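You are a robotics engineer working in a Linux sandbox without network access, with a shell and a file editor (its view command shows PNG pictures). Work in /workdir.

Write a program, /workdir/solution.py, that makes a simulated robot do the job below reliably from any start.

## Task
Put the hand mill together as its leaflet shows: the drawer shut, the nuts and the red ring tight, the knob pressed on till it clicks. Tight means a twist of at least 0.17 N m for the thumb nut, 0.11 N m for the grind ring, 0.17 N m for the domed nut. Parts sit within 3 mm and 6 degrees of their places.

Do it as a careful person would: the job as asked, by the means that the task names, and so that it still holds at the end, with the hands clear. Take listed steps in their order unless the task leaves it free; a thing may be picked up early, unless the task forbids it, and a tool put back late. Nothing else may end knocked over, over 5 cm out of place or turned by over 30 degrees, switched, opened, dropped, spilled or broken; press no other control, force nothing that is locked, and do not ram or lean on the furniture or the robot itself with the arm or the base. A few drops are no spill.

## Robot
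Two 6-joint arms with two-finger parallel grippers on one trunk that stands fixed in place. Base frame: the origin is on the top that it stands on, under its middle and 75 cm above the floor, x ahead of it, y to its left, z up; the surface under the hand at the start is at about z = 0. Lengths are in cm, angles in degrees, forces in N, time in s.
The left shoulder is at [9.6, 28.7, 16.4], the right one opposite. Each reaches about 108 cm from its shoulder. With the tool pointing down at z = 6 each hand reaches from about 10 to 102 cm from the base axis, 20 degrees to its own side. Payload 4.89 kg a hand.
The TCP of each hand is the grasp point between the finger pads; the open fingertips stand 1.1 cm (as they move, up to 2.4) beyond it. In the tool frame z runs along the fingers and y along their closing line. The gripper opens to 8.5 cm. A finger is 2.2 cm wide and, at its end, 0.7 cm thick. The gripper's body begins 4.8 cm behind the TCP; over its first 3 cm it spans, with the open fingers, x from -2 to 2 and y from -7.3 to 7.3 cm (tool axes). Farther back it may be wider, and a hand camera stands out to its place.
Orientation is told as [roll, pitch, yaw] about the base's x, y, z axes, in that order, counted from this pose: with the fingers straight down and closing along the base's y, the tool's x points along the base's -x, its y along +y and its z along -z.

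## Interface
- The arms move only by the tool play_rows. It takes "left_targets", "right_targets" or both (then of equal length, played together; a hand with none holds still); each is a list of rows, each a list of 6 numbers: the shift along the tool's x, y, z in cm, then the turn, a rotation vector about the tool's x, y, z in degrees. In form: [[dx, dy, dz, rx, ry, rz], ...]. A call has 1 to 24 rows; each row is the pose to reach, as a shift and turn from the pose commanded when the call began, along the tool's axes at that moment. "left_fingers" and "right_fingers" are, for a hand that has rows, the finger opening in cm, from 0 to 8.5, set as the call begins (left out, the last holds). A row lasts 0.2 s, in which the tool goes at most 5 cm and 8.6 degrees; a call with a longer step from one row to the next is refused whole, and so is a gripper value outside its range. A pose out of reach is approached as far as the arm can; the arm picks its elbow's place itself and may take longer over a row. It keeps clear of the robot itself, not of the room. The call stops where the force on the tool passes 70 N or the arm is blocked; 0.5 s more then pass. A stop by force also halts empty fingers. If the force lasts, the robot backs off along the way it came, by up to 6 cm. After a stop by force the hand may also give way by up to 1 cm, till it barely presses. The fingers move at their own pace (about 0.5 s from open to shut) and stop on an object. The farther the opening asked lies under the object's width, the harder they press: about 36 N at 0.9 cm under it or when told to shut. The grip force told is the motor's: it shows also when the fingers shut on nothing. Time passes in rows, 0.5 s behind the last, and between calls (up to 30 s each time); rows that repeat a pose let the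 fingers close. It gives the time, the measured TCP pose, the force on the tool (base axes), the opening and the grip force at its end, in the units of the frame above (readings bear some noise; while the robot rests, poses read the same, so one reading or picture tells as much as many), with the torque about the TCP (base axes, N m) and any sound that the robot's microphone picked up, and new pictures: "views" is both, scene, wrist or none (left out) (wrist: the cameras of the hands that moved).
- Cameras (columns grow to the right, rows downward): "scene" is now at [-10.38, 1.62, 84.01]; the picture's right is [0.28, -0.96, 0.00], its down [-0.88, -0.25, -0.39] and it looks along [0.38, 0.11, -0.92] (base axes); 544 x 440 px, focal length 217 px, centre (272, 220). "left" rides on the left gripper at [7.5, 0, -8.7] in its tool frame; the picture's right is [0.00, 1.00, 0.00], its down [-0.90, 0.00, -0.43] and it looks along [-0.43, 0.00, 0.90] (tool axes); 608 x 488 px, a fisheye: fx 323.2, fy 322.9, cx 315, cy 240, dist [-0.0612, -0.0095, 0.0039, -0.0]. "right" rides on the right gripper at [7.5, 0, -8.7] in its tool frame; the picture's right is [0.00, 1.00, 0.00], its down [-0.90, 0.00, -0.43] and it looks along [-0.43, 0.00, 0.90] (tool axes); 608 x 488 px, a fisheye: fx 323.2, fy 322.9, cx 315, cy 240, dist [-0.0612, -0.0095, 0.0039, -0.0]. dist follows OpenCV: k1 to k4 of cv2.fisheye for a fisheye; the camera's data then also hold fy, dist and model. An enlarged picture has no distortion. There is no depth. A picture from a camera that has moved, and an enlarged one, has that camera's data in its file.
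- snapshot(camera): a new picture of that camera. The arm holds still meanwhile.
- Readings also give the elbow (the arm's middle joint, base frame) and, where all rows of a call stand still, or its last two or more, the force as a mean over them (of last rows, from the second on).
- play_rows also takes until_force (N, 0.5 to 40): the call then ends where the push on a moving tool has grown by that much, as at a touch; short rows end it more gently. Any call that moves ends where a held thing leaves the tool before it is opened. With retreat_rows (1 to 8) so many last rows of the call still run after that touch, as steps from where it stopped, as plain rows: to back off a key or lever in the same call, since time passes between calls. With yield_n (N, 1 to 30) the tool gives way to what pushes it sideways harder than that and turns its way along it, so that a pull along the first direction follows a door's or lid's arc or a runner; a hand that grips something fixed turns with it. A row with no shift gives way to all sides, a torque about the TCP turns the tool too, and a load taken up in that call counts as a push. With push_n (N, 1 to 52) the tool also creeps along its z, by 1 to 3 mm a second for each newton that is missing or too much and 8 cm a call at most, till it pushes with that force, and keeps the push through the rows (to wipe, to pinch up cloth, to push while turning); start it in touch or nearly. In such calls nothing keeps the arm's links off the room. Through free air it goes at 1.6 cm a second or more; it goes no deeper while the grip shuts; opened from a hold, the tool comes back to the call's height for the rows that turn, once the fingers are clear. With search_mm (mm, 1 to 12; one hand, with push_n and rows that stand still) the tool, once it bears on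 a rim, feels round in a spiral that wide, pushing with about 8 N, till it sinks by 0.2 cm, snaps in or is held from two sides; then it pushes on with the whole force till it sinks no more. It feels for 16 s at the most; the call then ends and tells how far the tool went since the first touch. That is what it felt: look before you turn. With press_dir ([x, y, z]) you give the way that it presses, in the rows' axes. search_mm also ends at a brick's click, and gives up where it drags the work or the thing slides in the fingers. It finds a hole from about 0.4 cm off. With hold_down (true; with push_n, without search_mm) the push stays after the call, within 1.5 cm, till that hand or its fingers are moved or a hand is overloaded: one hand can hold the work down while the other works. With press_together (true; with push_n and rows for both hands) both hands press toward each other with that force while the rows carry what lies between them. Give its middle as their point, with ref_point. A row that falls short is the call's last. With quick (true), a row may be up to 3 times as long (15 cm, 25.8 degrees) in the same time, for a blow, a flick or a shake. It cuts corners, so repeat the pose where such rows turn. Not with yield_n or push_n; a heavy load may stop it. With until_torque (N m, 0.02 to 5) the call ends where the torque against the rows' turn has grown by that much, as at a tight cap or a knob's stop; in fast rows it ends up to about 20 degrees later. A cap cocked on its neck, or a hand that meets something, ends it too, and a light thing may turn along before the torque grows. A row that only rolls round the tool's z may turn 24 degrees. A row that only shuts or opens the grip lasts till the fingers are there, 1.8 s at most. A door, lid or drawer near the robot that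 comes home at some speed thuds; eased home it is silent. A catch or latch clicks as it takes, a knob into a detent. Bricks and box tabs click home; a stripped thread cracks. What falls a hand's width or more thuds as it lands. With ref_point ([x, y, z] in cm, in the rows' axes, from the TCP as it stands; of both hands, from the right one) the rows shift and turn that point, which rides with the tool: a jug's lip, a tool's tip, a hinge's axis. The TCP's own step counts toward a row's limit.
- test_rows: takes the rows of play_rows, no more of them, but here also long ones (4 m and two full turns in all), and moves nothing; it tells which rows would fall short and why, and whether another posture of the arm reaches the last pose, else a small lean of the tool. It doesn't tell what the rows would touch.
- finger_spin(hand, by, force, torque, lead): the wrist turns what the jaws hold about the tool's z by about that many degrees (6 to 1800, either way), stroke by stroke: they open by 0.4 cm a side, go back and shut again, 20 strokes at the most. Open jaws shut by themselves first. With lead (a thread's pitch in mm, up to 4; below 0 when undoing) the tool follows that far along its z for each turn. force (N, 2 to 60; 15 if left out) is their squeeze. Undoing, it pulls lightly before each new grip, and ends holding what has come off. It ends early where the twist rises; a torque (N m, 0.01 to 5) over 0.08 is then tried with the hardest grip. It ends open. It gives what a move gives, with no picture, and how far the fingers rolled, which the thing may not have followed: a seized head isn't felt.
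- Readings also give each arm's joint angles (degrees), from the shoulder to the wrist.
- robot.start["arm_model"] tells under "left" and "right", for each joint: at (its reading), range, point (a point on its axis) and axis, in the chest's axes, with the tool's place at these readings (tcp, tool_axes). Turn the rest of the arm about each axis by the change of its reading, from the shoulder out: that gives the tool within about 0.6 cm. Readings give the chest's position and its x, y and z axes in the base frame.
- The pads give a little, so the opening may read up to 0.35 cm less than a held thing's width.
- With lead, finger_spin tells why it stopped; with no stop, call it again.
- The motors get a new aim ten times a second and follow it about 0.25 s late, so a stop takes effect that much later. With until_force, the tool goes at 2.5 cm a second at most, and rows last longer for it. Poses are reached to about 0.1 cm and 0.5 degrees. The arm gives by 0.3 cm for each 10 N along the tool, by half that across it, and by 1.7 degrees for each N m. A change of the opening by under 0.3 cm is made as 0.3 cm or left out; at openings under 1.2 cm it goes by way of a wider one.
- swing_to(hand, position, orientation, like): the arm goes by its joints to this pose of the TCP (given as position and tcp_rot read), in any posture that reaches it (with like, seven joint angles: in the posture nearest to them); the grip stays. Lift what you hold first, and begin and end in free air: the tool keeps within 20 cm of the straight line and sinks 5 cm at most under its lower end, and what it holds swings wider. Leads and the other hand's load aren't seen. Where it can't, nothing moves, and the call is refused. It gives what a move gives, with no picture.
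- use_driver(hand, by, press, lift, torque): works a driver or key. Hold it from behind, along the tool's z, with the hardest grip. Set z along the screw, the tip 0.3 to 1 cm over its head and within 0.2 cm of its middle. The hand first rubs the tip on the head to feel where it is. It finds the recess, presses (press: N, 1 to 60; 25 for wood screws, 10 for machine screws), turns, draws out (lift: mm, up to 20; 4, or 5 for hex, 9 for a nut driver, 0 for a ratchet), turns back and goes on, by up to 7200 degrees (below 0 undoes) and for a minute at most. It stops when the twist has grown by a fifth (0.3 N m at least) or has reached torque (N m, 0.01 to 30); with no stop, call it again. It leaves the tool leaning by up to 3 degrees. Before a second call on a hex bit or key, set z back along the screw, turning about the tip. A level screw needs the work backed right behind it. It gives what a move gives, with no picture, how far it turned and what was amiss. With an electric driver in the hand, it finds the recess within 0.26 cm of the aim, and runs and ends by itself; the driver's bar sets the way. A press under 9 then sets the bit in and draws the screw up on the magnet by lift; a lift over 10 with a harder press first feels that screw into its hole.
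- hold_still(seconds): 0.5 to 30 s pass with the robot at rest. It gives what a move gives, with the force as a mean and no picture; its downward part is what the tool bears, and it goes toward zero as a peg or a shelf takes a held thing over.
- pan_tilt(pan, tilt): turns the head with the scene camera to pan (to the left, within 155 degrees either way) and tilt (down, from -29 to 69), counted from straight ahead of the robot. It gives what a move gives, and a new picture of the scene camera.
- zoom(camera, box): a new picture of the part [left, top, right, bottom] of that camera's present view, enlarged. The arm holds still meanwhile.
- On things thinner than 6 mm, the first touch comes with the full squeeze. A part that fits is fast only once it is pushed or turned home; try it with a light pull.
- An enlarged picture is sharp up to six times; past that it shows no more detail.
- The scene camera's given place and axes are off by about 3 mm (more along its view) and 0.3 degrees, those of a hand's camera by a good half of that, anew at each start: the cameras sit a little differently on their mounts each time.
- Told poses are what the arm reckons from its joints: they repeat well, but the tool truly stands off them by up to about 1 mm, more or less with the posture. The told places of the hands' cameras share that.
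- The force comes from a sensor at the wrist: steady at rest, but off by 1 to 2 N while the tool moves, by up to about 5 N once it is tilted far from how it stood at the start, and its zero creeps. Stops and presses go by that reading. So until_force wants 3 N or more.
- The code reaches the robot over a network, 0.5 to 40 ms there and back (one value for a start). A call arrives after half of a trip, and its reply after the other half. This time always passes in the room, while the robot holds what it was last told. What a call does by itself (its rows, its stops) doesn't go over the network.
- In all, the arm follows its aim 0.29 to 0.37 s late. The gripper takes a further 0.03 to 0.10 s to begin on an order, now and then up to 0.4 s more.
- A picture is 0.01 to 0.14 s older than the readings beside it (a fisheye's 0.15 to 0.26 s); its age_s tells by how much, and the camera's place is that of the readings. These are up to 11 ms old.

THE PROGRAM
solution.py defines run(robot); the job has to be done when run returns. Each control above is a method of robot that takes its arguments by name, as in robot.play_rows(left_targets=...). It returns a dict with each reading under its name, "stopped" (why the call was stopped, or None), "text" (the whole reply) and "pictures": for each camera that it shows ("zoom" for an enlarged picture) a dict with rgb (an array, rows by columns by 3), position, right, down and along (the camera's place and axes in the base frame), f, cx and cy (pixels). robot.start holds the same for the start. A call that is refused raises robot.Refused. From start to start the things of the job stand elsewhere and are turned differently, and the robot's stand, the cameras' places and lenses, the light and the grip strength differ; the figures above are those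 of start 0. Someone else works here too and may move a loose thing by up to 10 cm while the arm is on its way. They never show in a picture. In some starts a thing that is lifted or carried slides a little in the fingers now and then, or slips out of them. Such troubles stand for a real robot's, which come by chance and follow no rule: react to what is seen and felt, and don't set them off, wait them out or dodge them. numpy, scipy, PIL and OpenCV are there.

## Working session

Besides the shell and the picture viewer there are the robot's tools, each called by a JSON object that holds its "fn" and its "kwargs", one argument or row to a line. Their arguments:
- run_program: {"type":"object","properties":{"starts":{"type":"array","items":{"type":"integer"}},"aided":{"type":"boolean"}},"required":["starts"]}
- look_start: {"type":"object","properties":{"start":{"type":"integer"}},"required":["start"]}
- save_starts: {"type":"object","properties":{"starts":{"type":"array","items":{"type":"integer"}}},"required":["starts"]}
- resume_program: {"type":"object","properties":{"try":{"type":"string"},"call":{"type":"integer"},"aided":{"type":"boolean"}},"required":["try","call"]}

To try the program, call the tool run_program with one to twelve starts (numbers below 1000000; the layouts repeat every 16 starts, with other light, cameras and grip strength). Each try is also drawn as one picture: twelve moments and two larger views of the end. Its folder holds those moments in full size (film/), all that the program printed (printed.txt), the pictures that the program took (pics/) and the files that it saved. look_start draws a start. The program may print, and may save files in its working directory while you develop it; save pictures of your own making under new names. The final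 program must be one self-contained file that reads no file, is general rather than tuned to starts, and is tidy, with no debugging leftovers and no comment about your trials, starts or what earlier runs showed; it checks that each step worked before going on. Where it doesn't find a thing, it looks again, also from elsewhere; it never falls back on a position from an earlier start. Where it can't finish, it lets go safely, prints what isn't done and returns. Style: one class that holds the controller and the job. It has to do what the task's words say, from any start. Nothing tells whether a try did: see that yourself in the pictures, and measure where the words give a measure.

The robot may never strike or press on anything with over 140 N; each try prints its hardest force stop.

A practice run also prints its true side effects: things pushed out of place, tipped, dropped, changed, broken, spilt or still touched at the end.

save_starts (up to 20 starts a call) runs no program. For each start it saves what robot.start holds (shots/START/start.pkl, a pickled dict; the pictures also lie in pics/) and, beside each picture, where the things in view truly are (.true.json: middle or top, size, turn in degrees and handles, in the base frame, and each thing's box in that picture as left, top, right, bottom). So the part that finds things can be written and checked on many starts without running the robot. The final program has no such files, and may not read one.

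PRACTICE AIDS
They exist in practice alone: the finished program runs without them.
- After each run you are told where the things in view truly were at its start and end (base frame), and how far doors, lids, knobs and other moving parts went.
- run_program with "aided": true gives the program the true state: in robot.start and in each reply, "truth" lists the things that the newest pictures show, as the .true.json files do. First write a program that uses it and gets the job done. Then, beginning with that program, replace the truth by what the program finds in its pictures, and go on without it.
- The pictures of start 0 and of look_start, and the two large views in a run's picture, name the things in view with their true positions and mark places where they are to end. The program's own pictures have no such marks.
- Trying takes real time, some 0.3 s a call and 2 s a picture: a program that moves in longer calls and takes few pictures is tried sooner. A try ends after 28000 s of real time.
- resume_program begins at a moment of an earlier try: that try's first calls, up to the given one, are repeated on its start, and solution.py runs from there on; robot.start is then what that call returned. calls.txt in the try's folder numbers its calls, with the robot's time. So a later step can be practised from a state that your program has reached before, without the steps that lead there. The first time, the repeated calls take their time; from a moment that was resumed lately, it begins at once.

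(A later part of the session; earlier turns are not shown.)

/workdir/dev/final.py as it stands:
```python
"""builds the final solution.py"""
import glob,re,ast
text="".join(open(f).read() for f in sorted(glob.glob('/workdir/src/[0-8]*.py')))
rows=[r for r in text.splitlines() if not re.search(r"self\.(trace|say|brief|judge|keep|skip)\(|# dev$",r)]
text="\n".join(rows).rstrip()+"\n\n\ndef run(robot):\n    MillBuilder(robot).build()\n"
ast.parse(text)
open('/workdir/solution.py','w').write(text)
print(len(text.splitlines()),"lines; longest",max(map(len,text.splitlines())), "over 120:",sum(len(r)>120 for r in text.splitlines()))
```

```bash
cd /workdir && cat src/40_grip.py src/50_mount.py
```

```text
    # ---------------------------------------------------------------- taking hold
    def station(self, hand, poses, width, opening, obstacles, others, limit):
        """The best of these tool poses to come straight down to, and its cost, if that is under the limit.
        The open hand has to clear the obstacles, and the fingers should not shut on the others."""
        joints = joints_for(hand, poses)
        costs = np.nan_to_num(strain(joints) + np.abs(joints[:, 5] - self.joints(hand)[5]) / 900, nan=np.inf)
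        order = [k for k in np.argsort(costs) if costs[k] < limit]
        shut = frame((0, 0, fingertip(width) - fingertip(opening)))
        best, arm = None, self.parked(OTHER[hand])[1]
        for k, room in zip(order, self.room(hand, joints_for(hand, poses[order] @ shut), opening, obstacles, None, arm)):
            if room > 0.11 and costs[k] < limit:
                above = [shifted(poses[k], up * Z) for up in (0.6, 1.3, 2.2, 3.5, 5, 6.5, 8, 10, 12.5)]
                room = self.room(hand, joints_for(hand, above), opening, obstacles, None, arm).min()
                cost = costs[k] + 4 * max(0.45 - room, 0) + 10 * max(0.1 - self.room(hand, joints[[k]], width, others)[0], 0)
                if room > 0.11 and cost < limit:
                    best, limit = poses[k], cost
        return best, np.inf if best is None else limit

    def plan(self, thing, goals, steepest=180, hands=HANDS, worst=MAKESHIFT):
        """A grip that serves both to take the thing and to set it down at one of the goals, or None."""
        starts, options = thing.pose @ likenesses(thing.kind), []
        for grip in grips_of(thing.kind):
            if abs(grip.lean) <= steepest and grip.cost < worst:
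                ends = [(poses @ grip.pose) for poses in (starts, goals)]
                ends = [poses[(poses[:, 2, 2] < -0.45)] for poses in ends]
                ends = [poses[(placed(poses, gripper_balls(round(grip.width, 1))[::3]) @ [0, 0, 1, -1]).min(1) > 0.1]
                        for poses in ends]
                if all(len(poses) for poses in ends):
                    slant = sum(angle(poses[:, :3, 2], -Z).min() for poses in ends)
                    options.append((grip.cost + slant / 70 + self.whim(), grip, ends))
        obstacles = self.obstacles(), self.obstacles([thing.name])
        distaste = {hand: max(thing.pose[1, 3] * MIRROR[hand][1], 0) / 80 + 2 * self.whim() for hand in hands}
        best, lowest = None, np.inf
        for least, grip, ends in sorted(options, key=lambda option: option[0]):
            for hand, play in itertools.product(hands, (1.5, 0.7)):
                cost, found = least + (play < 1) * 0.7 + distaste[hand], {}
                openings = min(grip.width + play, 8.5), min(grip.width + 0.7, 8.5)
                for end in (0, 1) if len(starts) < len(goals) else (1, 0):
                    if cost < lowest:
                        found[end], more = self.station(hand, ends[end], grip.width, openings[end], obstacles[end],
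                                                        obstacles[1], lowest - cost)
                        cost += more
                if cost < lowest:
                    best, lowest = Record(hand=hand, grip=grip, take=found[0], put=found[1], opening=openings[0]), cost
            if least > lowest - 0.4:
                break
        return best

    def take(self, thing, plan):
        """Picks the thing up after a last look at it."""
        hand, grip = plan.hand, plan.grip
        self.park(OTHER[hand])
        self.travel(hand, shifted(plan.take, 6.5 * Z), plan.opening)
        view = self.picture(hand, carry(thing.pose, thing.form.corners))
        give = (0.3, 0.3, 0.02, 0.1, 0.1, 0 if thing.kind in BANDS else 2)
        pose, share = self.fit(thing.form, thing.pose, [view], give, (0.3, 0.15, 0.08, 0.06), self.screens(thing.name))
        self.trace("last look", thing, [view], pose, share)
        goal, thing.pose = pose @ inverse(thing.pose) @ plan.take, pose
        trouble = "is not where it was"
        if share > 0.25:
            self.glide(hand, shifted(goal, (min(thing.form.size, 2.0) + 1.0) * Z), 2.0)
            trouble = "was met too early"
            if not (self.glide(hand, goal, 0.4, until_force=9) and gap(self.tool(hand), goal)[0] > 0.25):
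                self.set_fingers(hand, 0)
                trouble = "was missed" if abs(self.opening(hand) - grip.width + 0.05) > min(0.35, grip.width / 2) else None
        if trouble:
            self.forget(thing)
            raise RuntimeError(f"the {thing.name} {trouble}")
        thing.grip, thing.pinch, thing.width = inverse(grip.pose), grip.point, self.opening(hand)
        thing.home = goal @ thing.grip
        thing.grip[:3, 3] += (carry(inverse(self.tool(hand)) @ goal, carry(thing.grip, grip.point))
                              - carry(thing.grip, grip.point)) * [1, 0, 1]
        self.load[hand], thing.fitted = thing, False
        shaft = [shifted(self.aim[hand], up * Z) for up in (1.5, 2.7, 4, 5.2, 6.5)[:2 if thing.name == "case" else None]]
        room = self.room(hand, joints_for(hand, shaft, slack=4), grip.width, self.obstacles(), self.carried(hand), self.body(OTHER[hand]))
        top = shaft[np.cumprod(room > min(room[0], 0.3) - 0.1).sum() - 1]
        self.way_out[hand] = top[:3, 3]
        if self.play(hand, [*line(self.aim[hand], shaft[0], 0.5), *line(shaft[0], top, 1.5), top]):
            raise RuntimeError(f"the {thing.name} did not come up")
        self.check_hold(hand)

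    def holds(self, hand):
        return self.load[hand] is not None and self.opening(hand) > self.load[hand].width / 2

    def check_hold(self, hand):
        """Looks how the thing sits in the fingers."""
        thing = self.load[hand]
        view = self.picture(hand, carry(self.tool(hand) @ thing.grip, thing.form.corners))
        pose, share = self.fit_load(thing, view)
        self.trace("in hand", thing, [view], pose, share, view.tool @ thing.grip, view.tool)
        least = 0.5 if thing.kind in ("drawer", "bridge", "crank") else 0.2
        if share < least or self.opening(hand) < thing.width - 0.3:
            raise RuntimeError(f"the {thing.name} has slipped")
        thing.grip = inverse(view.tool) @ pose

    def fit_load(self, thing, view):
        """The pose of a held thing, which may have slid or swung between the pads, and the share of its edges seen."""
        form, start, axes, large = thing.form, view.tool @ thing.grip, view.tool[:3, :3], thing.form.size > 3
        give = (0.2, 0.02, 0.05, 0.1, 3 if large else 0.3, 0 if thing.kind in BANDS else 0.5)
        if thing.kind in ("case", "drawer"):
            give = (0.2, 0.1, 0.1, 3, 3, 2)
        pose, share = self.fit(form, start, [view], give, (0.3, 0.2, 0.1, 0.06, 0.05), (), axes, thing.pinch)
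        poses = [turned(start, turn * axes[:, 1], carry(start, thing.pinch)) for turn in range(-14, 15, 2) if large or not turn]
        rough, = self.likeliest(form, poses, [view], (), 0.03, grid_round((0, 0), (0.6, 0.4 * large), 0.08) @ axes.T[[0, 2, 1]])
        slid = self.fit(form, rough, [view], give, (0.1, 0.06, 0.05), (), axes, thing.pinch)
        return slid if slid[1] > share + 0.1 else (pose, share)

    def let_go(self, hand, play=0.7):
        thing = self.load[hand]
        thing.pose, thing.grip, self.load[hand] = self.tool(hand) @ thing.grip, None, None
        self.set_fingers(hand, self.opening(hand) + play)

    def lower(self, hand, goal):
        """Takes the held part down through the goal till it meets something. Returns how far it stays above it."""
        thing = self.load[hand]
        for force in (4, 5, 6):
            self.glide(hand, shifted(goal, -0.9 * Z) @ inverse(thing.grip), 0.2, until_force=force)
            self.call("hold_still", seconds=0.5)
            if not self.holds(hand):
                raise RuntimeError(f"the {thing.name} has slipped")
            left = (self.tool(hand) @ thing.grip)[2, 3] - goal[2, 3]
            self.brief(hand, f"lowered {thing.name} {left:.2f}")
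            if left < 0.2:
                break
        return left

    def set_down(self, hand, pose):
        """Sets the hand's load on the table at about this pose, lets go and draws back."""
        self.travel(hand, shifted(pose, 1.5 * Z) @ inverse(self.load[hand].grip))
        self.lower(hand, pose)
        self.let_go(hand)
        self.nudge(hand, 6 * Z, 1.5)
        self.way_out[hand] = None

    # ---------------------------------------------------------------- setting parts aside
    def standing(self, without):
        """The ground plan of the mast and of all else that stands on the table, as points."""
        points = np.vstack([self.obstacles(without).data, MAST[0, :3] + 6 * heading(np.arange(0, 360, 15))])
        return np.unique((points[points[:, 2] < 15] * [1, 1, 0] / 0.7).round(), axis=0) * 0.7

    def work_places(self, step):
        """Points of the table within easy reach, clear of the arms' shoulders."""
        places = grid_round((self.foot() - 18, self.things["board"].pose[1, 3] + 18), (18, 32), step)
        return places[(np.linalg.norm(places[:, None, :2] - BASES[:, :2], axis=-1).min(1) > 30) & (places[:, 0] > 15)]

    def plan_aside(self, thing):
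        """A plan that sets a part upright on a free, handy place, or else on its side as a step toward that."""
        places, tilted = self.work_places(2.0), tilt_of(thing.pose) > 5
        free = np.minimum(cKDTree(self.standing([thing.name])).query(places)[0], bay_gaps(self.bay, places).min(0))
        costs = (np.linalg.norm(places - thing.pose[:3, 3], axis=1) / 12 + np.abs(places[:, 0] - 35) / 8
                 - 2 * np.minimum(free - thing.form.size, 4))
        places = thinned(places[np.argsort(costs)[:25 if tilted else 12]], 5)[0]

        def goals(tilt, places=places, yaws=range(0, 360, 20)):
            axis = X if thing.kind == "drawer" else Y
            return np.array([resting(thing.kind, sign * tilt * axis, yaw + 90 * (1 - sign), place)
                             for place in places for yaw in yaws for sign in (1, -1)[:1 + (tilt > 0)]])

        def righting(thing):
            tilts = (91.8,) if thing.kind == "spindle" else (0, 20) if thing.kind in BANDS else (0, 20, 45, 62)
            return next(filter(None, (self.plan(thing, goals(tilt), worst=np.inf) for tilt in tilts[:4 if tilted else 1])), None)
        if (plan := righting(thing)) or thing.kind not in BANDS or tilt_of(thing.pose) < 70:
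            return plan
        for place, yaw in itertools.product(places, range(0, 360, 45)):
            sides = goals(90, [place], [yaw])
            if (plan := self.plan(thing, sides)) and righting(new_thing(thing.name, sides[0])):
                return plan
        return tilt_of(thing.pose) > 115 and self.plan(thing, goals(180))

    def shift(self, thing, plan):
        """Carries a thing to another place on the table, and sees how it has come to stand."""
        self.say("shift", thing.name, plan.hand, plan.grip.lean, show(plan.take), show(plan.put))
        self.take(thing, plan)
        self.set_down(plan.hand, plan.put @ inverse(plan.grip.pose))
        if thing.name == "case":
            self.find_mill(plan.hand, self.aim[plan.hand], carry(thing.pose, DECK * Z))
        else:
            self.forget(thing)
            self.find(thing.name, [thing.pose])

    def ready(self, name, planner):
        """The part, and the planner's plan for it. A part that lies tilted or awkwardly is first set aside."""
        for _ in range(4):
            thing = self.located(name)
            if plan := planner(thing):
                return thing, plan
            if not (plan := self.plan_aside(thing)):
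                self.forget(thing)
                raise RuntimeError(f"there is no way to take the {name}")
            self.shift(thing, plan)
        raise RuntimeError(f"there is no way to bring the {name} to the mill")

    # ---------------------------------------------------------------- bringing parts to the mill
    def seats(self, name):
        """The poses, in the case's axes, in which the part may come to rest on the mill."""
        x, height, above, _ = PLACES[name]
        yaw = self.crank_yaw if name in ("crank", "knob") else 0
        return frame(turn=yaw * Z) @ frame((x, 0, height + above)) @ likenesses(kind_of(name))

    def plan_seat(self, thing, hands=HANDS):
        """A plan to take the part to its place on the mill, or None. Only the spindle is taken however it lies."""
        if tilt_of(thing.pose) > 5 and thing.name != "spindle":
            return None
        steepest = 0 if thing.kind in (*THREADS, "knob") else 180
        goals = self.things["case"].pose @ self.seats(thing.name)
        return self.plan(thing, goals, steepest, hands) or self.plan(thing, goals)

    def find_mill(self, hand, near, key):
        """Looks at the mill from about this tool pose, so that the key point shows, and corrects the mill's pose."""
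        case, load = self.things["case"], self.load[hand]
        marks = np.vstack([key + 0.7 * heading(np.arange(0, 360, 45)),
                           carry(case.pose, [(x, y, DECK) for x in (-6.4, 0, 6.4) for y in (-6.4, 0, 6.4)]),
                           carry(case.pose, [(x, 0, POST_TIP) for x in (-POST, POST)])])
        obstacles, other, best, lowest = self.obstacles(), self.body(OTHER[hand]), None, np.inf
        for up, back in itertools.product((0, 3, 6, 10, 15), range(-12, 13, 3)):
            pose = shifted(near, up * Z - back * unit(near[:3, 0] * [1, 1, 0]))
            view = Record(**{**vars(self.lens[hand]), "pose": pose @ HAND_CAMERA})
            view.balls = placed(pose, gripper_balls(round(self.opening(hand), 1))[:-8])
            seen = self.in_sight(view, marks, [(load.form, pose @ load.grip, 0.3)] if load else [])
            cost = 3 * (1 - seen[:8].mean()) + 2 * (1 - seen[8:].mean()) + (up + abs(back)) / 25
            cost += self.over_mill(hand, pose) + self.whim() / 2
            if cost < lowest and self.room(hand, joints_for(hand, [pose]), self.opening(hand), obstacles,
                                           self.carried(hand), other)[0] > 0.8:
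                best, lowest = pose, cost
        if best is None:
            raise RuntimeError(f"the {hand} hand has no place to see the mill from")
        self.travel(hand, best)
        self.fit_mill(self.picture(hand, marks))

    def fit_mill(self, view):
        """Corrects the poses of the mill and of the spindle in it by a picture."""
        case, screens = self.things["case"], self.screens("case")
        give, reaches = (0.5, 0.5, 0.03, 0.03, 0.03, 2), (0.9, 0.6, 0.35, 0.2, 0.12, 0.08, 0.06)
        pose, share = self.fit(case.form, flat(case.pose), [view], give, reaches, screens)
        if share < 0.45:
            poses, screens = [flat(case.pose) @ frame(turn=yaw * Z) for yaw in range(-18, 19, 2)], self.screens("case", *PLACES)
            rough, = self.likeliest(case.form, poses, [view], screens, 0.12, grid_round((0, 0), 2.4, 0.2))
            moved = self.fit(case.form, rough, [view], give, reaches[2:], screens)
            pose, share = moved if moved[1] > max(share + 0.1, 0.4) else (pose, share)
        self.trace("mill", case, [view], pose, share)
        if share < 0.25:
            self.forget(case)
            raise RuntimeError("the mill is not where it was")
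        self.move_case(pose)
        spindle = self.things.get("spindle")
        if spindle and spindle.fitted:
            pose, share = self.fit(spindle.form, spindle.pose, [view], (0.03, 0.03, 0.02, 1.5, 1.5, 0),
                                   (0.6, 0.4, 0.25, 0.15, 0.08, 0.06), self.screens("spindle"), about=0.5 * Z)
            self.trace("tip", spindle, [view], pose, share)
            if share > 0.3:
                spindle.pose = pose

    def find_crank(self, hand):
        """Looks which way the crank points."""
        crank, case = self.things["crank"], self.things["case"]
        view = self.picture(hand, carry(crank.pose, crank.form.corners))
        poses = [turned(crank.pose, yaw * Z, crank.pose[:3, 3]) for yaw in range(-20, 21)]
        pose, = self.likeliest(crank.form, poses, [view], self.screens("crank"), 0.08)
        pose, share = self.fit(crank.form, pose, [view], (0.05, 0.05, 0.05, 0.3, 0.5, 3), (0.3, 0.2, 0.1, 0.06), self.screens("crank"))
        self.trace("crank", crank, [view], pose, share)
        if share < 0.25:
            raise RuntimeError("the crank is not where it was")
        crank.pose, self.crank_yaw = pose, wrap(yaw_of(pose) - yaw_of(case.pose))

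    def settle(self, hand, goal):
        """Lowers the held part to the goal. Where it bears on a rim, it is stirred under a light push, then made
        to feel round for its hole. Returns how far it stays above the goal."""
        left = self.lower(hand, goal)
        for stir, search in ((0.12 * heading(np.arange(0, 720, 60)), {}), ([0 * Z], {"search_mm": 3})):
            if left > 0.28:
                start = self.aim[hand]
                self.play(hand, [*(shifted(start, by) for by in stir), start], push_n=8, **search,
                          press_dir=[float(v) for v in -start[2, :3]])
                self.brief(hand, "felt")
                drift = (self.aim[hand] - start)[:3, 3] * [1, 1, 0]
                goal, self.way_out[hand] = shifted(goal, drift), self.way_out[hand] + drift
                left = self.lower(hand, goal)
        return left

    def bring(self, name, hands=HANDS):
        """Takes the part and lowers it onto its place on the mill. Returns the hand, which still holds it."""
        thing, plan = self.ready(name, functools.partial(self.plan_seat, hands=hands))
        case, (_, _, above, entry) = self.things["case"], PLACES[name]
        hand, seat = plan.hand, inverse(case.pose) @ plan.put @ inverse(plan.grip.pose)
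        self.say("plan", name, hand, "lean", plan.grip.lean, "cost", plan.grip.cost, show(plan.take), show(plan.put))
        self.take(thing, plan)
        for _ in range(3):
            top = shifted(case.pose @ seat, (entry - seat[2, 3]) * Z)
            self.find_mill(hand, shifted(top, 2 * Z) @ inverse(thing.grip), top[:3, 3])
            self.check_hold(hand)
            goal = case.pose @ seat
            if name == "knob":
                self.find_crank(hand)
                goal[:2, 3] = carry(self.things["crank"].pose, (CRANK_ARM, 0, 2))[:2]
            top = shifted(goal, (entry + 0.4 - seat[2, 3]) * Z)
            if entry == SPINDLE_TIP:
                top[:2, 3] = carry(self.things["spindle"].pose, 12.8 * Z)[:2]
            self.travel(hand, shifted(top, Z) @ inverse(thing.grip))
            self.glide(hand, top @ inverse(thing.grip), 0.5)
            left = self.settle(hand, goal)
            if -(0.9 if name == "knob" else 0.3 if thing.kind in THREADS else 0.3 + above) < left < 0.28:
                return hand
            self.back_out(hand)
        raise RuntimeError(f"the {name} does not go onto its place")

    def leave(self, hand, height):
        """Lets go of the part, which then sits at this height on the mill, and draws back."""
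        thing = self.load[hand]
        self.let_go(hand)
        thing.pose, thing.fitted = flat(thing.pose, height), True
        self.back_out(hand)

    def sits(self, name, least):
        """Looks from up to three sides whether at least this share of the part's edges shows at its place
        on the mill, and notes the part there if so. The crank may droop and swing a little."""
        case, form, views = self.things["case"], SHAPES[kind_of(name)], []
        seat, above = self.seats(name)[0], PLACES[name][2]
        swings = itertools.product(range(-8, 9, 2), (0, 4, 8, 12)) if name == "crank" else [(0, 0)]
        seats = [seat @ frame(turn=yaw * Z) @ frame(turn=droop * Y) for yaw, droop in swings]
        shifts = np.vstack([grid_round((0, 0), 0.25, 0.06) + up * Z for up in np.arange(-0.1 - above, 0.25, 0.1)])
        while len(views) < 3 and (view := self.look(carry(case.pose @ seat, form.corners), 22 + form.size, [name], views)):
            views.append(view)
            self.fit_mill(self.picture(view.camera, carry(case.pose, case.form.corners)))
            pose, = self.likeliest(form, case.pose @ seats, [view], self.screens(name), 0.03, shifts)
            pose, share = self.fit(form, pose, [view], (0.05, 0.05, 0.05, 1, 1, 0), (0.08, 0.06), self.screens(name))
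            self.trace("sits", new_thing(name, case.pose @ seat), [view], pose, share)
            if share > least:
                height = PLACES[name][1] + above * (kind_of(name) in THREADS)
                self.things.setdefault(name, new_thing(name, flat(pose, height))).fitted = True
                return True
        return False

    def put_on(self, name):
        """Puts the part on the mill unless it is there, and sees that it stays."""
        if not self.located(name).fitted:
            self.leave(self.bring(name), PLACES[name][1])
            if not self.sits(name, 0.42):
                self.forget(self.things[name])
                raise RuntimeError(f"the {name} has not stayed in its place")

    # ---------------------------------------------------------------- the drawer
    def pusher(self, y):
        """The pose in which the corner of the shut fingers stands at this y before the case, at the drawer's knob."""
        case = self.things["case"].pose
        return hand_pose(carry(case, (0, y, FLOOR + 1.8)), yaw_of(case) + 90, -20) @ frame((1.05, 0, -2.3))

    def pushing_hand(self):
        """A hand that has room to push the drawer shut, or None."""
        for hand in sorted(HANDS, key=self.is_parked):
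            joints = joints_for(hand, [self.pusher(y) for y in (-14, -11, -8)])
            if self.room(hand, joints, 0, self.obstacles(["drawer"]), None, self.parked(OTHER[hand])[1]).min() > 0.3:
                return hand
        return None

    def plan_drawer(self, drawer):
        """A plan to take the drawer and slide it into the case, or None."""
        case = self.things["case"].pose
        plan = self.plan(drawer, case @ frame((0, -5.2, FLOOR + 0.2))[None])
        if plan:
            joints = joints_for(plan.hand, [shifted(plan.put, -back * case[:3, 1]) for back in (3.4, 6.8)])
            if self.room(plan.hand, joints, 0.4, self.obstacles(["drawer"]), None, self.parked(OTHER[plan.hand])[1]).min() > 0.3:
                return plan
        return None

    def insert_drawer(self):
        """Carries the drawer by a side wall as far into the case as the fingers allow."""
        drawer, plan = self.ready("drawer", self.plan_drawer)
        hand, case = plan.hand, self.things["case"]
        self.say("plan drawer", hand, "lean", plan.grip.lean, show(plan.take), show(plan.put))

        def at(y, up=0):
            return case.pose @ frame((0, y, FLOOR + 0.2 + up)) @ inverse(drawer.grip)
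        self.take(drawer, plan)
        for _ in range(3):
            self.find_mill(hand, at(-12, 8), carry(case.pose, (0, -6.4, DECK)))
            self.travel(hand, at(-12))
            self.check_hold(hand)
            self.glide(hand, at(-12))
            for force in (4, 4.5, 5):
                self.glide(hand, at(-5.2), 0.3, until_force=force)
                self.brief(hand, "drawer in")
                if gap(self.tool(hand), at(-5.2))[0] < 0.4:
                    self.fit_mill(self.picture(hand, carry(case.pose, case.form.corners)))
                if gap(self.tool(hand), at(-5.2))[0] < 0.4 and self.holds(hand):
                    self.let_go(hand, 1.2)
                    drawer.fitted = True
                    self.nudge(hand, 10 * Z, 2)
                    self.way_out[hand] = None
                    return
            self.back_out(hand)
        raise RuntimeError("the drawer does not go into the case")

    def drawer_gap(self, hand):
        """Looks how far the drawer stands out of its shut place."""
        drawer, case = self.things["drawer"], self.things["case"]
        self.find_mill(hand, shifted(self.pusher(-14), 6 * Z), carry(case.pose, (0, -6.4, 3)))
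        poses = [case.pose @ DRAWER_SHUT @ frame(-out * Y) for out in np.arange(0, 6.5, 0.1)]
        view = self.picture(hand, carry(case.pose, [(x, y, z) for x in (-6, 6) for y in (-13, -5) for z in (0, 6)]))
        scores = [self.agreement(drawer.form, pose, [view], self.screens("drawer"), 0.05)[0] for pose in poses]
        self.trace("drawer gap", drawer, [view], poses[np.argmax(scores)], max(scores))
        drawer.pose = poses[np.argmax(scores)]
        return np.argmax(scores) * 0.1

    def shut_drawer(self):
        """Pushes the drawer by its knob till it is seen to be shut."""
        hand = self.pushing_hand() or min(HANDS, key=self.is_parked)
        self.park(OTHER[hand])
        for _ in range(3):
            out = self.drawer_gap(hand)
            if out < 0.15:
                return
            if self.pushing_hand() != hand:
                raise RuntimeError("there is no room to push the drawer")
            self.travel(hand, self.pusher(-8.5 - out), 0)
            self.glide(hand, self.pusher(-7.6), 0.3, until_force=8)
            self.glide(hand, self.pusher(-6.75), 0.1, until_force=8)
            self.brief(hand, "pushed")
            self.things["drawer"].pose = self.things["case"].pose @ DRAWER_SHUT
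            self.back_out(hand)
        raise RuntimeError("the drawer does not shut")
```

```bash
cd /workdir && cat src/55_screw.py src/60_job.py
```

```text
    # ---------------------------------------------------------------- threads
    def roll(self, hand, degrees, step, fingers=None, wait=0, **options):
        """Turns the tool about its own axis, clockwise from above, after the fingers have had so many rows."""
        start, count = self.aim[hand], int(abs(degrees) / step) + 1
        turns = [start @ frame(turn=degrees * (k + 1) / count * Z) for k in range(count)]
        return self.play(hand, [start] * wait + turns, fingers, **options)

    def twist(self, hand):
        return self.now[hand + "_ft_torque"][2]

    def sweep(self, hand, name, other):
        """The widest stroke that the hand can make on a threaded part, with the other arm's balls where they are:
        the yaw at which it begins and its span; or None."""
        kind, yaws = kind_of(name), np.arange(0, 360, 10)
        place = carry(self.things["case"].pose, (PLACES[name][0], 0, PLACES[name][1] + 0.5 + fingertip(BANDS[kind][1])))
        obstacles, free = self.obstacles([name, "crank"]), True
        for up in (2.5, 0):
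            joints = joints_for(hand, [hand_pose(place + up * Z, yaw) for yaw in yaws])
            free &= self.room(hand, joints, BANDS[kind][1] + 0.8, obstacles, None, other) > 0.25
        for half in range(8, 2, -1):
            fits = np.all([np.roll(free, k) for k in range(-half, half + 1)], 0)
            if fits.any():
                return yaws[fits][np.abs(joints[fits, 5]).argmin()] + 10 * half, 20 * half
        return None

    def screw(self, hand, thing, start, span):
        """Runs a part that rests on its thread down to its seat, stroke by stroke, and tightens it."""
        (pitch, tight), (_, seat, above, _) = THREADS[thing.kind], PLACES[thing.name]
        width, height, turned_by = BANDS[thing.kind][1], thing.pose[2, 3], 0
        expected = max(height - seat, 0) / pitch * 360
        first = hand_pose(thing.pose[:3, 3] + (0.5 + fingertip(width)) * Z, start)
        self.travel(hand, shifted(first, 2.5 * Z), width + 0.8)
        self.glide(hand, first, 0.8)
        while turned_by < expected + 900:
            top = self.aim[hand]
            stopped = self.roll(hand, span, 9 if turned_by + span > expected - 200 else 23, 0, 3, until_torque=0.08)
            if self.opening(hand) < width - 0.4:
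                self.forget(thing)
                raise RuntimeError(f"the {thing.name} has left its thread")
            done = turn_of(inverse(top) @ self.aim[hand])[2]
            turned_by += done
            self.brief(hand, f"stroke {turned_by:.0f}")
            self.roll(hand, -done, 23, width + 0.8, 3 if stopped else 2)
            thing.pose[2, 3] = max(height - turned_by / 360 * pitch, seat)
            if stopped and (felt := self.tighten(hand, width, span, tight)):
                self.say("tight", thing.name, turned_by / 360, felt)
                if turned_by < expected - 540:
                    self.undo(hand, thing, span, turned_by + 360)
                    raise RuntimeError(f"the {thing.name} has jammed on its thread")
                thing.pose[2, 3] = seat
                self.back_out(hand)
                return
            if height - thing.pose[2, 3] - (first[2, 3] - self.aim[hand][2, 3]) > 0.1:
                self.glide(hand, shifted(first, (thing.pose[2, 3] - height) * Z))
        thing.fitted, thing.pose[2, 3] = False, seat + above
        raise RuntimeError(f"the {thing.name} does not take its thread")

    def tighten(self, hand, width, span, tight):
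        """Turns on in small steps till the twist is well over what counts as tight, then opens and turns back.
        Returns the greatest twist felt if that was enough."""
        top, zero, felt = self.aim[hand], self.twist(hand), [0.0]
        self.set_fingers(hand, 0)
        while 4 * len(felt) < min(span, 64) and max(felt) < tight + 0.07 and (len(felt) < 7 or max(felt) > 0.05):
            self.roll(hand, 4, 5)
            felt.append(self.twist(hand) - zero)
        self.say("felt", np.array(felt), zero)
        self.roll(hand, -turn_of(inverse(top) @ self.aim[hand])[2], 23, width + 0.8, 4)
        return max(felt) if max(felt) > tight + 0.025 else None

    def undo(self, hand, thing, span, degrees):
        """Unscrews a part, which then lies loose on its thread."""
        for _ in range(int(degrees / span) + 1):
            self.roll(hand, span, 23, BANDS[thing.kind][1] + 0.8, 2)
            self.roll(hand, -span, 12, 0, 3)
        thing.fitted, thing.pose[2, 3] = False, sum(PLACES[thing.name][1:3])

    def start_thread(self, name, hands):
        """Sets the part on its thread unless it is there, and has one of these hands see where it sits."""
        case, (x, seat, above, entry) = self.things["case"], PLACES[name]
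        if not self.located(name).fitted:
            hand = self.bring(name, hands)
            self.leave(hand, seat + above)
            if hand in hands:
                return hand
        hand, thing = hands[0], self.things[name]
        self.park(OTHER[hand])
        start, span = self.sweep(hand, name, self.body(OTHER[hand]))
        self.find_mill(hand, hand_pose(carry(case.pose, (x, 0, entry + 5)), start - span / 2), carry(case.pose, (x, 0, entry)))
        thing.pose = case.pose @ frame((x, 0, thing.pose[2, 3]))
        return hand

    def screwing_hands(self, name):
        return [hand for hand in HANDS if self.sweep(hand, name, self.parked(OTHER[hand])[1])]

    def fasten(self, name):
        """Puts a thumb nut or the ring on and screws it tight."""
        hands = self.screwing_hands(name)
        if not hands:
            raise RuntimeError(f"there is no room to turn the {name}")
        hand = self.start_thread(name, hands)
        self.screw(hand, self.things[name], *self.sweep(hand, name, self.parked(OTHER[hand])[1]))

    # ---------------------------------------------------------------- the crank, its nut and its knob
    def cages(self, crank_yaw):
        """The ways for one hand to keep the crank from turning, its fingers on both sides of the crank's end,
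        while the other turns the domed nut; the roomiest first."""
        case, obstacles, ways = self.things["case"].pose, self.obstacles(["crank", "dome"]), []
        yaw = yaw_of(case) + crank_yaw
        end = carry(case, PLACES["crank"][1] * Z) + 7.6 * heading(yaw)
        for hand, lean in itertools.product(HANDS, (-60, 60, -45, -75, 75, 90, -90)):
            pose = hand_pose(end, yaw + 180 * (lean < 0), lean) @ frame((1.0 - fingertip(2.6)) * Z)
            joints = joints_for(OTHER[hand], [pose, pose @ frame(-5 * Z)])
            if self.room(OTHER[hand], joints, 2.6, obstacles).min() > 0.8 and strain(joints).max() < 1.2:
                arm = np.vstack([placed(pose, gripper_balls(2.6)), arm_at(OTHER[hand], joints[0])[1]])
                if stroke := self.sweep(hand, "dome", arm):
                    cost = strain(joints[0]) + (160 - stroke[1]) / 60 + abs(abs(lean) - 60) / 60 + self.whim()
                    ways.append(Record(hand=hand, pose=pose, stroke=stroke, cost=cost))
        return sorted(ways, key=lambda way: way.cost)

    def choose_crank_yaw(self):
        """Picks a direction for the crank in which it can be held; over a corner of the case if possible,
        so that the push on the knob does not tip the mill. Returns whether there is one."""
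        options = [(way.cost + abs(yaw) / 180 + 1.5 * (yaw % 90 == 0), yaw)
                   for yaw in range(-135, 181, 45) for way in self.cages(yaw)[:1]]
        self.crank_yaw = min(options, default=(0, 0))[1]
        return bool(options)

    def square_spindle(self):
        """Turns the spindle's square to suit the crank, by shutting the fingers on it. Where they meet
        its corners, they try from another side."""
        case = self.things["case"]
        for hand in sorted(HANDS, key=self.is_parked):
            place = carry(case.pose, (PLACES["spindle"][1] + 11.05 + fingertip(0.7)) * Z)
            poses = np.array([hand_pose(place, yaw_of(case.pose) + self.crank_yaw + yaw) for yaw in range(0, 360, 90)])
            pose, _ = self.station(hand, poses, 0.7, 2.0, self.obstacles(["collar"]), self.obstacles(PLACES), np.inf)
            if pose is not None:
                self.park(OTHER[hand])
                pose = inverse(case.pose) @ pose
                self.find_mill(hand, shifted(case.pose @ pose, 5 * Z), carry(case.pose, SPINDLE_TIP * Z))
                self.travel(hand, shifted(case.pose @ pose, 3 * Z), 2.0)
                self.glide(hand, case.pose @ pose, 1.0)
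                for turn in (0, 30, -30, 45):
                    self.roll(hand, turn, 15)
                    self.roll(hand, -turn, 8, 0.45, 5)
                    flats = 0.62 < self.opening(hand) < 0.78
                    self.brief(hand, "square")
                    self.set_fingers(hand, 2.0)
                    if flats:
                        self.back_out(hand)
                        return
        raise RuntimeError("the spindle's square cannot be set")

    def fit_crank(self):
        if not self.located("crank").fitted:
            self.choose_crank_yaw()
            self.say("crank yaw", self.crank_yaw)
            self.square_spindle()
            self.put_on("crank")

    def fasten_dome(self):
        """Screws the domed nut tight while the other hand keeps the crank from turning."""
        ways = self.cages(self.crank_yaw)
        if not ways:
            raise RuntimeError("there is no room to hold the crank")
        hand = self.start_thread("dome", [ways[0].hand])
        holder, dome = OTHER[hand], self.things["dome"]
        self.find_crank(hand)
        self.park(hand)
        for way in self.cages(self.crank_yaw):
            if way.hand == hand and self.travel(holder, way.pose @ frame(-5 * Z), 2.6, needed=False):
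                if self.glide(holder, way.pose, 1.0, until_force=8):
                    raise RuntimeError("the fingers met the crank")
                self.screw(hand, dome, *way.stroke)
                self.park(hand)
                self.back_out(holder)
                self.park(holder)
                return
        raise RuntimeError("the other hand does not get to the crank")

    def press_knob(self):
        """Sets the knob on the crank's pin and presses till it clicks."""
        hand = self.bring("knob")
        self.heard, zero = "", self.force(hand)[2]
        for _ in range(25):
            self.nudge(hand, -0.12 * Z)
            self.brief(hand, "press")
            if self.heard or self.force(hand)[2] - zero > 32:
                break
        if not any(sound in self.heard for sound in ("snap", "click")):
            raise RuntimeError("the knob does not click")
        knob = self.load[hand]
        self.nudge(hand, (PLACES["knob"][1] - 0.5 - (self.tool(hand) @ knob.grip)[2, 3]) * Z, 0.2)
        self.leave(hand, PLACES["knob"][1])

    def turn_crank(self):
        """Turns the crank by its knob to lie along the bridge, as the leaflet draws it."""
        case, crank, knob = (self.things[name] for name in ("case", "crank", "knob"))
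        width, obstacles = BANDS["knob"][1] + 0.35, self.obstacles(["crank", "knob"])

        def arc(side):
            count = int(abs(self.crank_yaw) / 6) + 2
            return [hand_pose(carry(case.pose, CRANK_ARM * heading(yaw) + (18.2 + fingertip(width)) * Z), yaw_of(case.pose) + yaw + side)
                    for yaw in np.linspace(self.crank_yaw, -np.sign(self.crank_yaw) * 1.3, count)]
        for hand, side in itertools.product(sorted(HANDS, key=self.is_parked), (0, 180)):
            joints = joints_for(hand, arc(side))
            if self.room(hand, joints, width, obstacles, None, self.parked(OTHER[hand])[1]).min() > 0.5 and np.ptp(joints[:, 5]) < 200:
                self.park(OTHER[hand])
                self.travel(hand, shifted(arc(side)[0], 3.5 * Z), width + 1.2)
                self.glide(hand, arc(side)[0], 0.8, until_force=8)
                self.set_fingers(hand, width)
                self.play(hand, [*arc(side), arc(side)[-1]])
                self.set_fingers(hand, width + 1.2)
                self.nudge(hand, 5 * Z, 1.5)
                for thing in (crank, knob):
                    thing.pose = turned(thing.pose, -self.crank_yaw * Z, case.pose[:3, 3])
                self.crank_yaw, self.way_out[hand] = 0, None
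                return

    # ---------------------------------------------------------------- a place for the mill
    def blockers(self, poses):
        """For each loose part: whether it is in the way of the case at these poses, or of the drawer's lane."""
        moved, blockers = np.abs(poses - self.things["case"].pose).max((1, 2)) > 0, {}
        for name in filter(self.things.__contains__, CLARITY):
            thing = self.things[name]
            beside, before = bay_gaps(poses, carry(thing.pose, load_balls(thing.kind)[:, :3])).min(-1)
            blockers[name] = moved & (beside < 1.3) | (before < 1.0) & (name != "drawer")
        return blockers

    def case_spots(self):
        """Poses in which the case could be worked on, the handiest first; as a rule that is where it stands."""
        case = self.things["case"].pose
        poses = np.array([case, *(frame(place, (yaw_of(case) + yaw) * Z)
                                  for place in self.work_places(1.5) for yaw in range(0, 360, 15))])
        fixed = self.standing(["case", *CLARITY])
        beside, before = np.hstack([bay_gaps(part, fixed).min(-1) for part in np.array_split(poses, 50)])
        changes = np.linalg.norm((poses - case)[:, :2, [0, 3]], axis=1) @ (0.8, 1 / 30)
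        costs = (np.linalg.norm(poses[:, :2, 3] - (36, 8), axis=1) / 6 + changes + sum(self.blockers(poses).values())
                 - np.minimum(beside, 4) / 4 - np.minimum(before, 3) / 4)
        costs[0], beside[0] = -np.inf, np.inf
        shoulders = np.linalg.norm(poses[:, None, :2, 3] - BASES[:, :2], axis=-1).min(1)
        costs[(beside < 1.3) | (before < 0.7) | (shoulders < 26)] = np.inf
        while costs.min() < np.inf:
            best = costs.argmin()
            yield poses[best] if best else case
            costs[np.abs(poses - poses[best])[:, :2, [0, 3]].max(1) @ (8, 1) < 4.5] = np.inf

    def imagine(self, thing, plan):
        """Supposes that the plan, if there is one, has been carried out."""
        if plan:
            thing.pose = plan.put @ inverse(plan.grip.pose)
        return plan

    def hitches(self):
        """Goes through the job in thought, and names each step for which there would be no room."""
        if not (self.pushing_hand() and self.choose_crank_yaw()):
            yield from ("drawer", "dome")
        for name in filter(self.things.__contains__, ["drawer", *PLACES]):
            thing, planner = self.things[name], self.plan_drawer if name == "drawer" else self.plan_seat
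            if not (planner(thing) or self.imagine(thing, self.plan_aside(thing)) and (tilt_of(thing.pose) > 5 or planner(thing))):
                yield name
            thing.pose = self.bay @ (DRAWER_SHUT if name == "drawer" else self.seats(name)[0])
            if thing.kind in THREADS and not self.screwing_hands(name):
                yield name

    def rehearse(self, pose, most):
        """The moves that clear the way and bring the case to the pose, and how many hitches would remain."""
        real, self.things = self.things, {name: Record(**vars(thing)) for name, thing in self.things.items()}
        self.bay, case = pose, self.things["case"]
        moves = [(name, self.imagine(self.things[name], self.plan_aside(self.things[name])))
                 for name, blocks in self.blockers(pose[None]).items() if blocks[0]]
        if pose is not case.pose:
            moves.append(("case", self.imagine(case, self.plan(case, pose[None], 0))))
        hitches = list(itertools.islice(self.hitches(), most)) if all(plan for _, plan in moves) else [None] * most
        self.say("spot", show(pose), [(name, bool(plan)) for name, plan in moves], hitches[:3])
        self.things, self.bay = real, None
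        return moves, len(hitches)

    def make_room(self):
        """Finds a place for the mill with room for every step, and moves what has to be moved for that."""
        for name in ("drawer", *self.last_seen):
            self.located(name)
        best, fewest = None, 4
        for pose in itertools.islice(self.case_spots(), 14):
            moves, hitches = self.rehearse(pose, fewest)
            if hitches < fewest:
                best, fewest = moves, hitches
            if not fewest:
                break
        if best is None:
            raise RuntimeError("there is no room to work on the mill")
        for name, plan in best:
            self.shift(self.things[name], plan)
        self.bay = self.things["case"].pose
        if best:
            self.search_table()

    def regain_mill(self):
        """Finds the mill again after it has been moved."""
        views, case = self.overview(15, 66), self.things["case"]
        mill = {name: self.things.pop(name) for name, thing in list(self.things.items()) if thing.fitted}
        poses = self.candidates("case", views, [self.last_seen.pop("case")], 14)
        self.things.update(mill)
        for pose in poses[:1]:
            self.move_case(frame(pose[:3, 3], (yaw_of(case.pose) + wrap(yaw_of(pose) - yaw_of(case.pose), 90)) * Z))

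    # ---------------------------------------------------------------- the job
    def recover(self):
        """Backs both hands out of the work, and sets down what they still hold."""
        for hand in HANDS:
            thing, self.aim[hand] = self.load[hand], self.tool(hand)
            if thing:
                self.set_fingers(hand, 0)
            if thing and not self.holds(hand):
                self.let_go(hand)
                self.forget(thing)
            elif not thing and self.way_out[hand] is not None:
                self.set_fingers(hand, self.opening(hand) + 0.8)
            self.back_out(hand)
        for hand, thing in self.load.items():
            if thing:
                self.set_down(hand, thing.home)
                self.forget(thing)
        if "case" in self.last_seen:
            self.regain_mill()

    def attempt(self, step, *arguments):
        """Does a step, recovering from what goes wrong and trying again. Returns the last trouble if it never works."""
        trouble = None
        for self.failures in range(7):
            try:
                if trouble:
                    self.recover()
                step(*arguments)
                return None
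            except (RuntimeError, self.robot.Refused) as error:
                trouble = error
                print(f"trying again: {trouble}")
        return trouble

    def build(self):
        steps = [("find the workplace", self.find_workplace), ("find the parts", self.search_table),
                 ("make room", self.make_room), ("put the drawer in", self.insert_drawer), ("shut the drawer", self.shut_drawer),
                 *((f"put the {name} in", self.put_on, name) for name in ("spindle", "cone", "burr", "hopper", "bridge")),
                 *((f"screw the {name} tight", self.fasten, name) for name in ("first nut", "second nut", "ring")),
                 *((f"put the {name} on", self.put_on, name) for name in ("spring", "collar")),
                 ("put the crank on", self.fit_crank), ("screw the domed nut tight", self.fasten_dome),
                 ("press the knob on", self.press_knob), ("set the crank along the bridge", self.turn_crank),
                 ("see that the drawer is shut", self.shut_drawer)]
        for number, (_, *step) in enumerate(steps):
            if self.skip(number, steps[number][0]): continue
            if trouble := self.attempt(*step):
                print(f"Stopped because {trouble}. Not done: {'; '.join(step[0] for step in steps[number:])}.")
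                self.attempt(self.recover)
                break
        else:
            print("The hand mill is put together.")
        for hand in HANDS:
            self.attempt(self.park, hand)
```

```bash
cd /workdir && cp -r src /tmp/src_053 && python dev/final.py && for f in src/[0-8]*.py; do awk -v f=$f 'length($0)>120 && $0 !~ /self\.(trace|say|brief|judge|keep|skip)\(/ {print f":"NR": "length($0)}' $f; done | tr '\n' ' '; echo; for f in src/[0-8]*.py; do echo "$f: first=[$(head -1 $f | cut -c1-30)] last=[$(tail -1 $f | cut -c1-30)]"; done; python -m pyflakes solution.py 2>&1 | head; python -m pycodestyle --version 2>&1 | head -1
```

```text
2135 lines; longest 138 over 120: 49
src/00_head.py:204: 121 src/00_head.py:205: 125 src/03_arm.py:35: 122 src/03_arm.py:79: 123 src/05_things.py:69: 121 src/05_things.py:70: 122 src/05_things.py:77: 125 src/05_things.py:188: 121 src/10_robot.py:111: 124 src/10_robot.py:145: 122 src/20_fit.py:10: 126 src/20_fit.py:88: 123 src/20_fit.py:114: 121 src/20_fit.py:158: 127 src/20_fit.py:170: 128 src/20_fit.py:223: 125 src/25_find.py:14: 125 src/25_find.py:48: 127 src/25_find.py:52: 124 src/25_find.py:75: 124 src/25_find.py:101: 126 src/25_find.py:135: 131 src/25_find.py:146: 127 src/25_find.py:160: 123 src/25_find.py:167: 133 src/25_find.py:172: 124 src/30_survey.py:12: 125 src/30_survey.py:36: 132 src/30_survey.py:44: 124 src/30_survey.py:52: 127 src/30_survey.py:77: 136 src/40_grip.py:10: 121 src/40_grip.py:14: 125 src/40_grip.py:65: 123 src/40_grip.py:74: 121 src/40_grip.py:75: 138 src/40_grip.py:103: 128 src/40_grip.py:104: 128 src/40_grip.py:161: 129 src/50_mount.py:45: 128 src/50_mount.py:68: 135 src/50_mount.py:130: 123 src/50_mount.py:170: 129 src/55_screw.py:89: 127 src/55_screw.py:203: 137 src/55_screw.py:207: 135 src/60_job.py:42: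 131 src/60_job.py:125: 129 src/60_job.py:126: 122 
src/00_head.py: first=["""Assembles the hand mill: dr] last=[]
src/03_arm.py: first=[# ----------------------------] last=[]
src/05_things.py: first=[# ----------------------------] last=[]
src/10_robot.py: first=[class MillBuilder:] last=[]
src/20_fit.py: first=[    # ------------------------] last=[]
src/25_find.py: first=[] last=[]
src/30_survey.py: first=[] last=[]
src/40_grip.py: first=[    # ------------------------] last=[        raise RuntimeError(f"t]
src/50_mount.py: first=[] last=[        raise RuntimeError("th]
src/55_screw.py: first=[] last=[                return]
src/60_job.py: first=[] last=[            self.attempt(self.]
python3.13: No module named pyflakes
python3.13: No module named pycodestyle
```

```bash
cd /workdir && cat dev/tail.py dev/e9.py dev/ed.py && cat dev/log.sh dev/why.sh
```

```text
# ======================= development only
import sys, os, pickle, json, time, traceback
sys.path.insert(0, "/workdir/dev")
np.set_printoptions(suppress=True, linewidth=200, precision=2)
KIND = {"mill case": "case", "grounds drawer": "drawer", "mill spindle": "spindle", "cone burr": "cone", "ring burr": "burr", "bean hopper": "hopper", "bearing bridge": "bridge", "mill spring": "spring", "mill crank": "crank", "thumb nut": "nut", "grind ring": "ring", "domed nut": "dome", "crank knob": "knob", "spring collar": "collar", "mill parts board": "board"}
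def truth_pose(t):
    k = KIND[t["name"]]; yaw = t["yaw"]
    p = frame(turn=yaw * Z); p[:3, 3] = np.array(t["centre"]) - p[:3, :3] @ SHAPES[k].middle
    p[2, 3] = t["foot_top_z"][0]
    return p
def show(pose):
    return f"[{pose[0,3]:.2f} {pose[1,3]:.2f} {pose[2,3]:.2f} y{yaw_of(pose):.1f} t{angle(pose[:3,2],Z):.1f}]"
class Dev(MillBuilder):
    count = 0; shots = 0; t0 = time.time()
    def call(self, control, **a):
        r = MillBuilder.call(self, control, **a); self.count += 1
        if "truth" in r and r.get("pictures"): self.truth = r["truth"]
        if r["stopped"] and "as was asked" not in r["stopped"]: print("  STOP", self.count, control, r["stopped"][:200])
        for l in r["text"].splitlines():
            if l.startswith("heard") or "out of reach" in l or "short" in l: print("  NOTE", self.count, l[:200])
        return r
    def say(self, *a): print(f"#{self.count} {self.now['time_s']:.0f}s/{time.time()-self.t0:.0f}", *a, flush=True)
    def brief(self, h, tag=""):
        r = self.now
        extra = [l for l in r["text"].split("\n") if not l.startswith(("left_", "right_", "chest", "head", "time_s")) and "joints allow" not in l]
        self.say(tag, r[h + "_position"], r[h + "_tcp_rot"], "F", r[h + "_ft_force"], "T", r[h + "_ft_torque"], "o", r[h + "_opening"], r[h + "_grasp_force"], *extra)
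    def draw(self, view, items, tag):
        im = (255 * np.clip(view.rgb / 255 * 1.2, 0, 1) ** .8).astype(np.uint8)
        for form, pose, screens in items:
            P, _ = self.outline(form, pose, view, screens)
            for u, v in project(view, P) - .5: cv2.circle(im, (int(u * 16), int(v * 16)), 18, (0, 255, 0), -1, cv2.LINE_AA, 4)
        self.shots += 1; os.makedirs("dbg", exist_ok=True)
        cv2.imwrite(f"dbg/{self.shots:03d}_{self.count}_{tag.replace(' ', '_')}.jpg", im[:, :, ::-1])
    def trace(self, tag, thing, views, pose, share, before=None, axes=np.eye(4), form=None):
        before = thing.pose if before is None else before
        self.say(tag, thing.name, show(pose), f"share {share:.2f} moved", (pose[:3, 3] - before[:3, 3]) @ axes[:3, :3], turn_of(pose @ inverse(before)) @ axes[:3, :3], self.nearest_truth(thing.kind, pose))
        for v in views: self.draw(v, [(form or thing.form, pose, self.screens(thing.name))], tag + " " + thing.name)
        self.keep(tag + " " + thing.name, views, name=thing.name, pose=pose, before=before, truth=getattr(self, "truth", None))
    def tell(self, *names, camera="scene"):
        self.call("snapshot", camera=camera)
        for t in self.truth:
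            if KIND.get(t["name"]) in names: print("     truth", KIND[t["name"]], t["centre"], t["yaw"], t["tilt"], t["foot_top_z"])
    def seed(self, start):
        T = json.load(open(f"/workdir/dev/truth/{start % 16}.json")); walls = []
        for t in T:
            k = KIND.get(t["name"])
            if k:
                n = k if k != "nut" else "second nut" if "first nut" in self.things else "first nut"
                self.things[n] = new_thing(n, truth_pose(t))
            if t["name"] == "hand mill leaflet": self.things["leaflet"] = new_thing("leaflet", resting("leaflet", tilts_of("leaflet")[0], t["yaw"] + 90, (t["centre"][0] - 2.0, t["centre"][1], 0)))
        self.fence()
    def keep(self, tag, views, **more):
        self.shots += 1; os.makedirs("dbg", exist_ok=True)
        if KEEP: pickle.dump(dict(tag=tag, views=[Record(**{**vars(v), "layers": {}}) for v in views], things={n: t.pose for n, t in self.things.items() if t.grip is None}, **more), open(f"dbg/{self.shots:03d}_{tag.replace(' ', '_')}.pkl", "wb"))
    def nearest_truth(self, kind, pose):
        c = carry(pose, SHAPES[kind].middle); T = [t for t in getattr(self, "truth", []) if KIND.get(t["name"]) == kind]
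        if not T: return ""
        t = min(T, key=lambda t: np.linalg.norm(t["centre"] - c)); return f"| true err {np.array(t['centre']) - c} yaw {t['yaw']:.0f} tilt {t['tilt']}"
    def judge(self, name, views, guess, f):
        self.say("judge", name, len(views), views[0].camera[0], show(f.pose), f"score {f.score:.2f} lead {f.lead:.2f} colour {f.colour:.2f}", self.nearest_truth(kind_of(name), f.pose))
        for v in views[-2 if len(views) == 2 else -1:]: self.draw(v, [(SHAPES[kind_of(name)], f.pose, self.screens(name))], "judge " + name)
        self.keep("judge " + name, views, name=name, guess=guess, found=f, truth=getattr(self, "truth", None))
    first = 0; last = 99
    def skip(self, number, what):
        if not self.first <= number <= self.last: return True
        self.save(str(number)); self.say("STEP", number, what)
    def save(self, tag):
        state = {k: v for k, v in self.__dict__.items() if k not in ("robot", "now", "truth", "first", "last", "t0")}; state["lens"] = {k: Record(**{**vars(v), "layers": {}}) for k, v in self.lens.items()}
        pickle.dump(state, open(f"state_{tag}.pkl", "wb"))
    def restore(self, path):
        self.__dict__.update(pickle.load(open("/workdir/runs/" + path, "rb")))
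        self.__dict__.setdefault("stops", {h: [] for h in HANDS})
        for t in self.things.values(): t.form = SHAPES[t.kind]
        for h in HANDS: self.aim[h] = between(self.tool(h), self.aim[h], 1.0) if gap(self.tool(h), self.aim[h])[0] < .15 else self.tool(h)
def revive(robot, path, cls=None):
    if "pictures" not in robot.start or len(robot.start["pictures"]) < 3: robot.start["pictures"] = {}
    if "left_position" not in robot.start: robot.start.update(robot.hold_still(seconds=0.5)); robot.start["pictures"] = {}
    b = (cls or Dev)(robot); b.restore(path); return b
def which(robot):
    T = [t for t in robot.start["truth"] if t["name"] in KIND]
    for s in range(16):
        U = json.load(open(f"/workdir/dev/truth/{s}.json"))
        if all(any(u["name"] == t["name"] and np.abs(np.subtract(u["centre"], t["centre"])).max() < .35 for u in U) for t in T): return s
KEEP = True
class Stress(Dev):
    """opens the fingers on purpose in the first travel, to exercise the recovery"""
    doom = None; rate = 0.33; dropped = None
    def take(self, thing, plan):
        if self.dropped is None:
            self.dropped = set(); self.dice = np.random.default_rng(int(abs(self.lens["scene"].f[0]) * 1000))
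        Dev.take(self, thing, plan)
        if thing.name != "case" and thing.name not in self.dropped and self.dice.random() < self.rate:
            self.dropped.add(thing.name); self.doom = self.dice.integers(2, 20)
    def play(self, hand, poses, fingers=None, **options):
        if self.doom and self.load[hand] and len(poses) > 5:
            k, self.doom = min(self.doom, len(poses) - 3), None
            Dev.play(self, hand, poses[:k], fingers)
            self.say("DROP", self.load[hand].name, k, len(poses), show(self.tool(hand) @ self.load[hand].grip))
            Dev.play(self, hand, poses[k:k + 3], self.opening(hand) + 0.9)
            self.set_fingers(hand, 0)
            return "dropped on purpose"
        return Dev.play(self, hand, poses, fingers, **options)
def logged(b):
    out, sys.stdout = sys.stdout, open("log.txt", "w")
    try: b.build()
    except Exception: traceback.print_exc(file=sys.stdout)
    b.say("END"); sys.stdout.close(); sys.stdout = out
    print("".join(l[:110].rstrip() + "\n" for l in open("log.txt") if l.startswith(("trying", "Stopped", "The hand", "Traceback")) or "Error" in l)[-900:])
def run(robot): logged(Stress(robot))
def sub(path, old, new, count=1):
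    path='/workdir/'+path; s=open(path).read(); assert s.count(old)>=1,(path,old); open(path,'w').write(s.replace(old,new,count))
def cut(path, start, end, new):
    path='/workdir/'+path; s=open(path).read(); a=s.index(start); b=s.index(end,a) if end else len(s); open(path,'w').write(s[:a]+new+s[b:])
#!/bin/bash
# dev/log.sh RUN PATTERN_FROM N : compact log
f=$(ls -d /workdir/runs/$1*)/log.txt
grep -v "stroke\| press \| tip " $f | sed -E 's/ +/ /g; s/moved \[[^]]*\] \[[^]]*\] //; s/true err //; s/; the commanded pose.*//; s/play_rows stopped in //; s/\[ /[/g; s/ \]/]/g' | grep -A ${3:-40} -m1 -- "${2:-.}" | cut -c1-${4:-170}
#!/bin/bash
# dev/why.sh RUN BEFORE [MAX] [AFTER]: context of the troubles
f=$(ls -d /workdir/runs/$1*)/log.txt
grep -v "stroke\| press \| tip \| candidates " $f | sed -E 's/ +/ /g; s/true err //; s/; the commanded pose.*//; s/play_rows stopped in //; s/\[ /[/g; s/ \]/]/g; s/ [0-9]+s\/[0-9]+ / /; s/stopped in row ([0-9]+) \([a-z]+ hand\): the force on the tool changed by as much as was asked/touch\1/' | grep -B ${2:-5} -A ${4:-0} -m ${3:-20} "^trying" | cut -c1-${5:-200}
```

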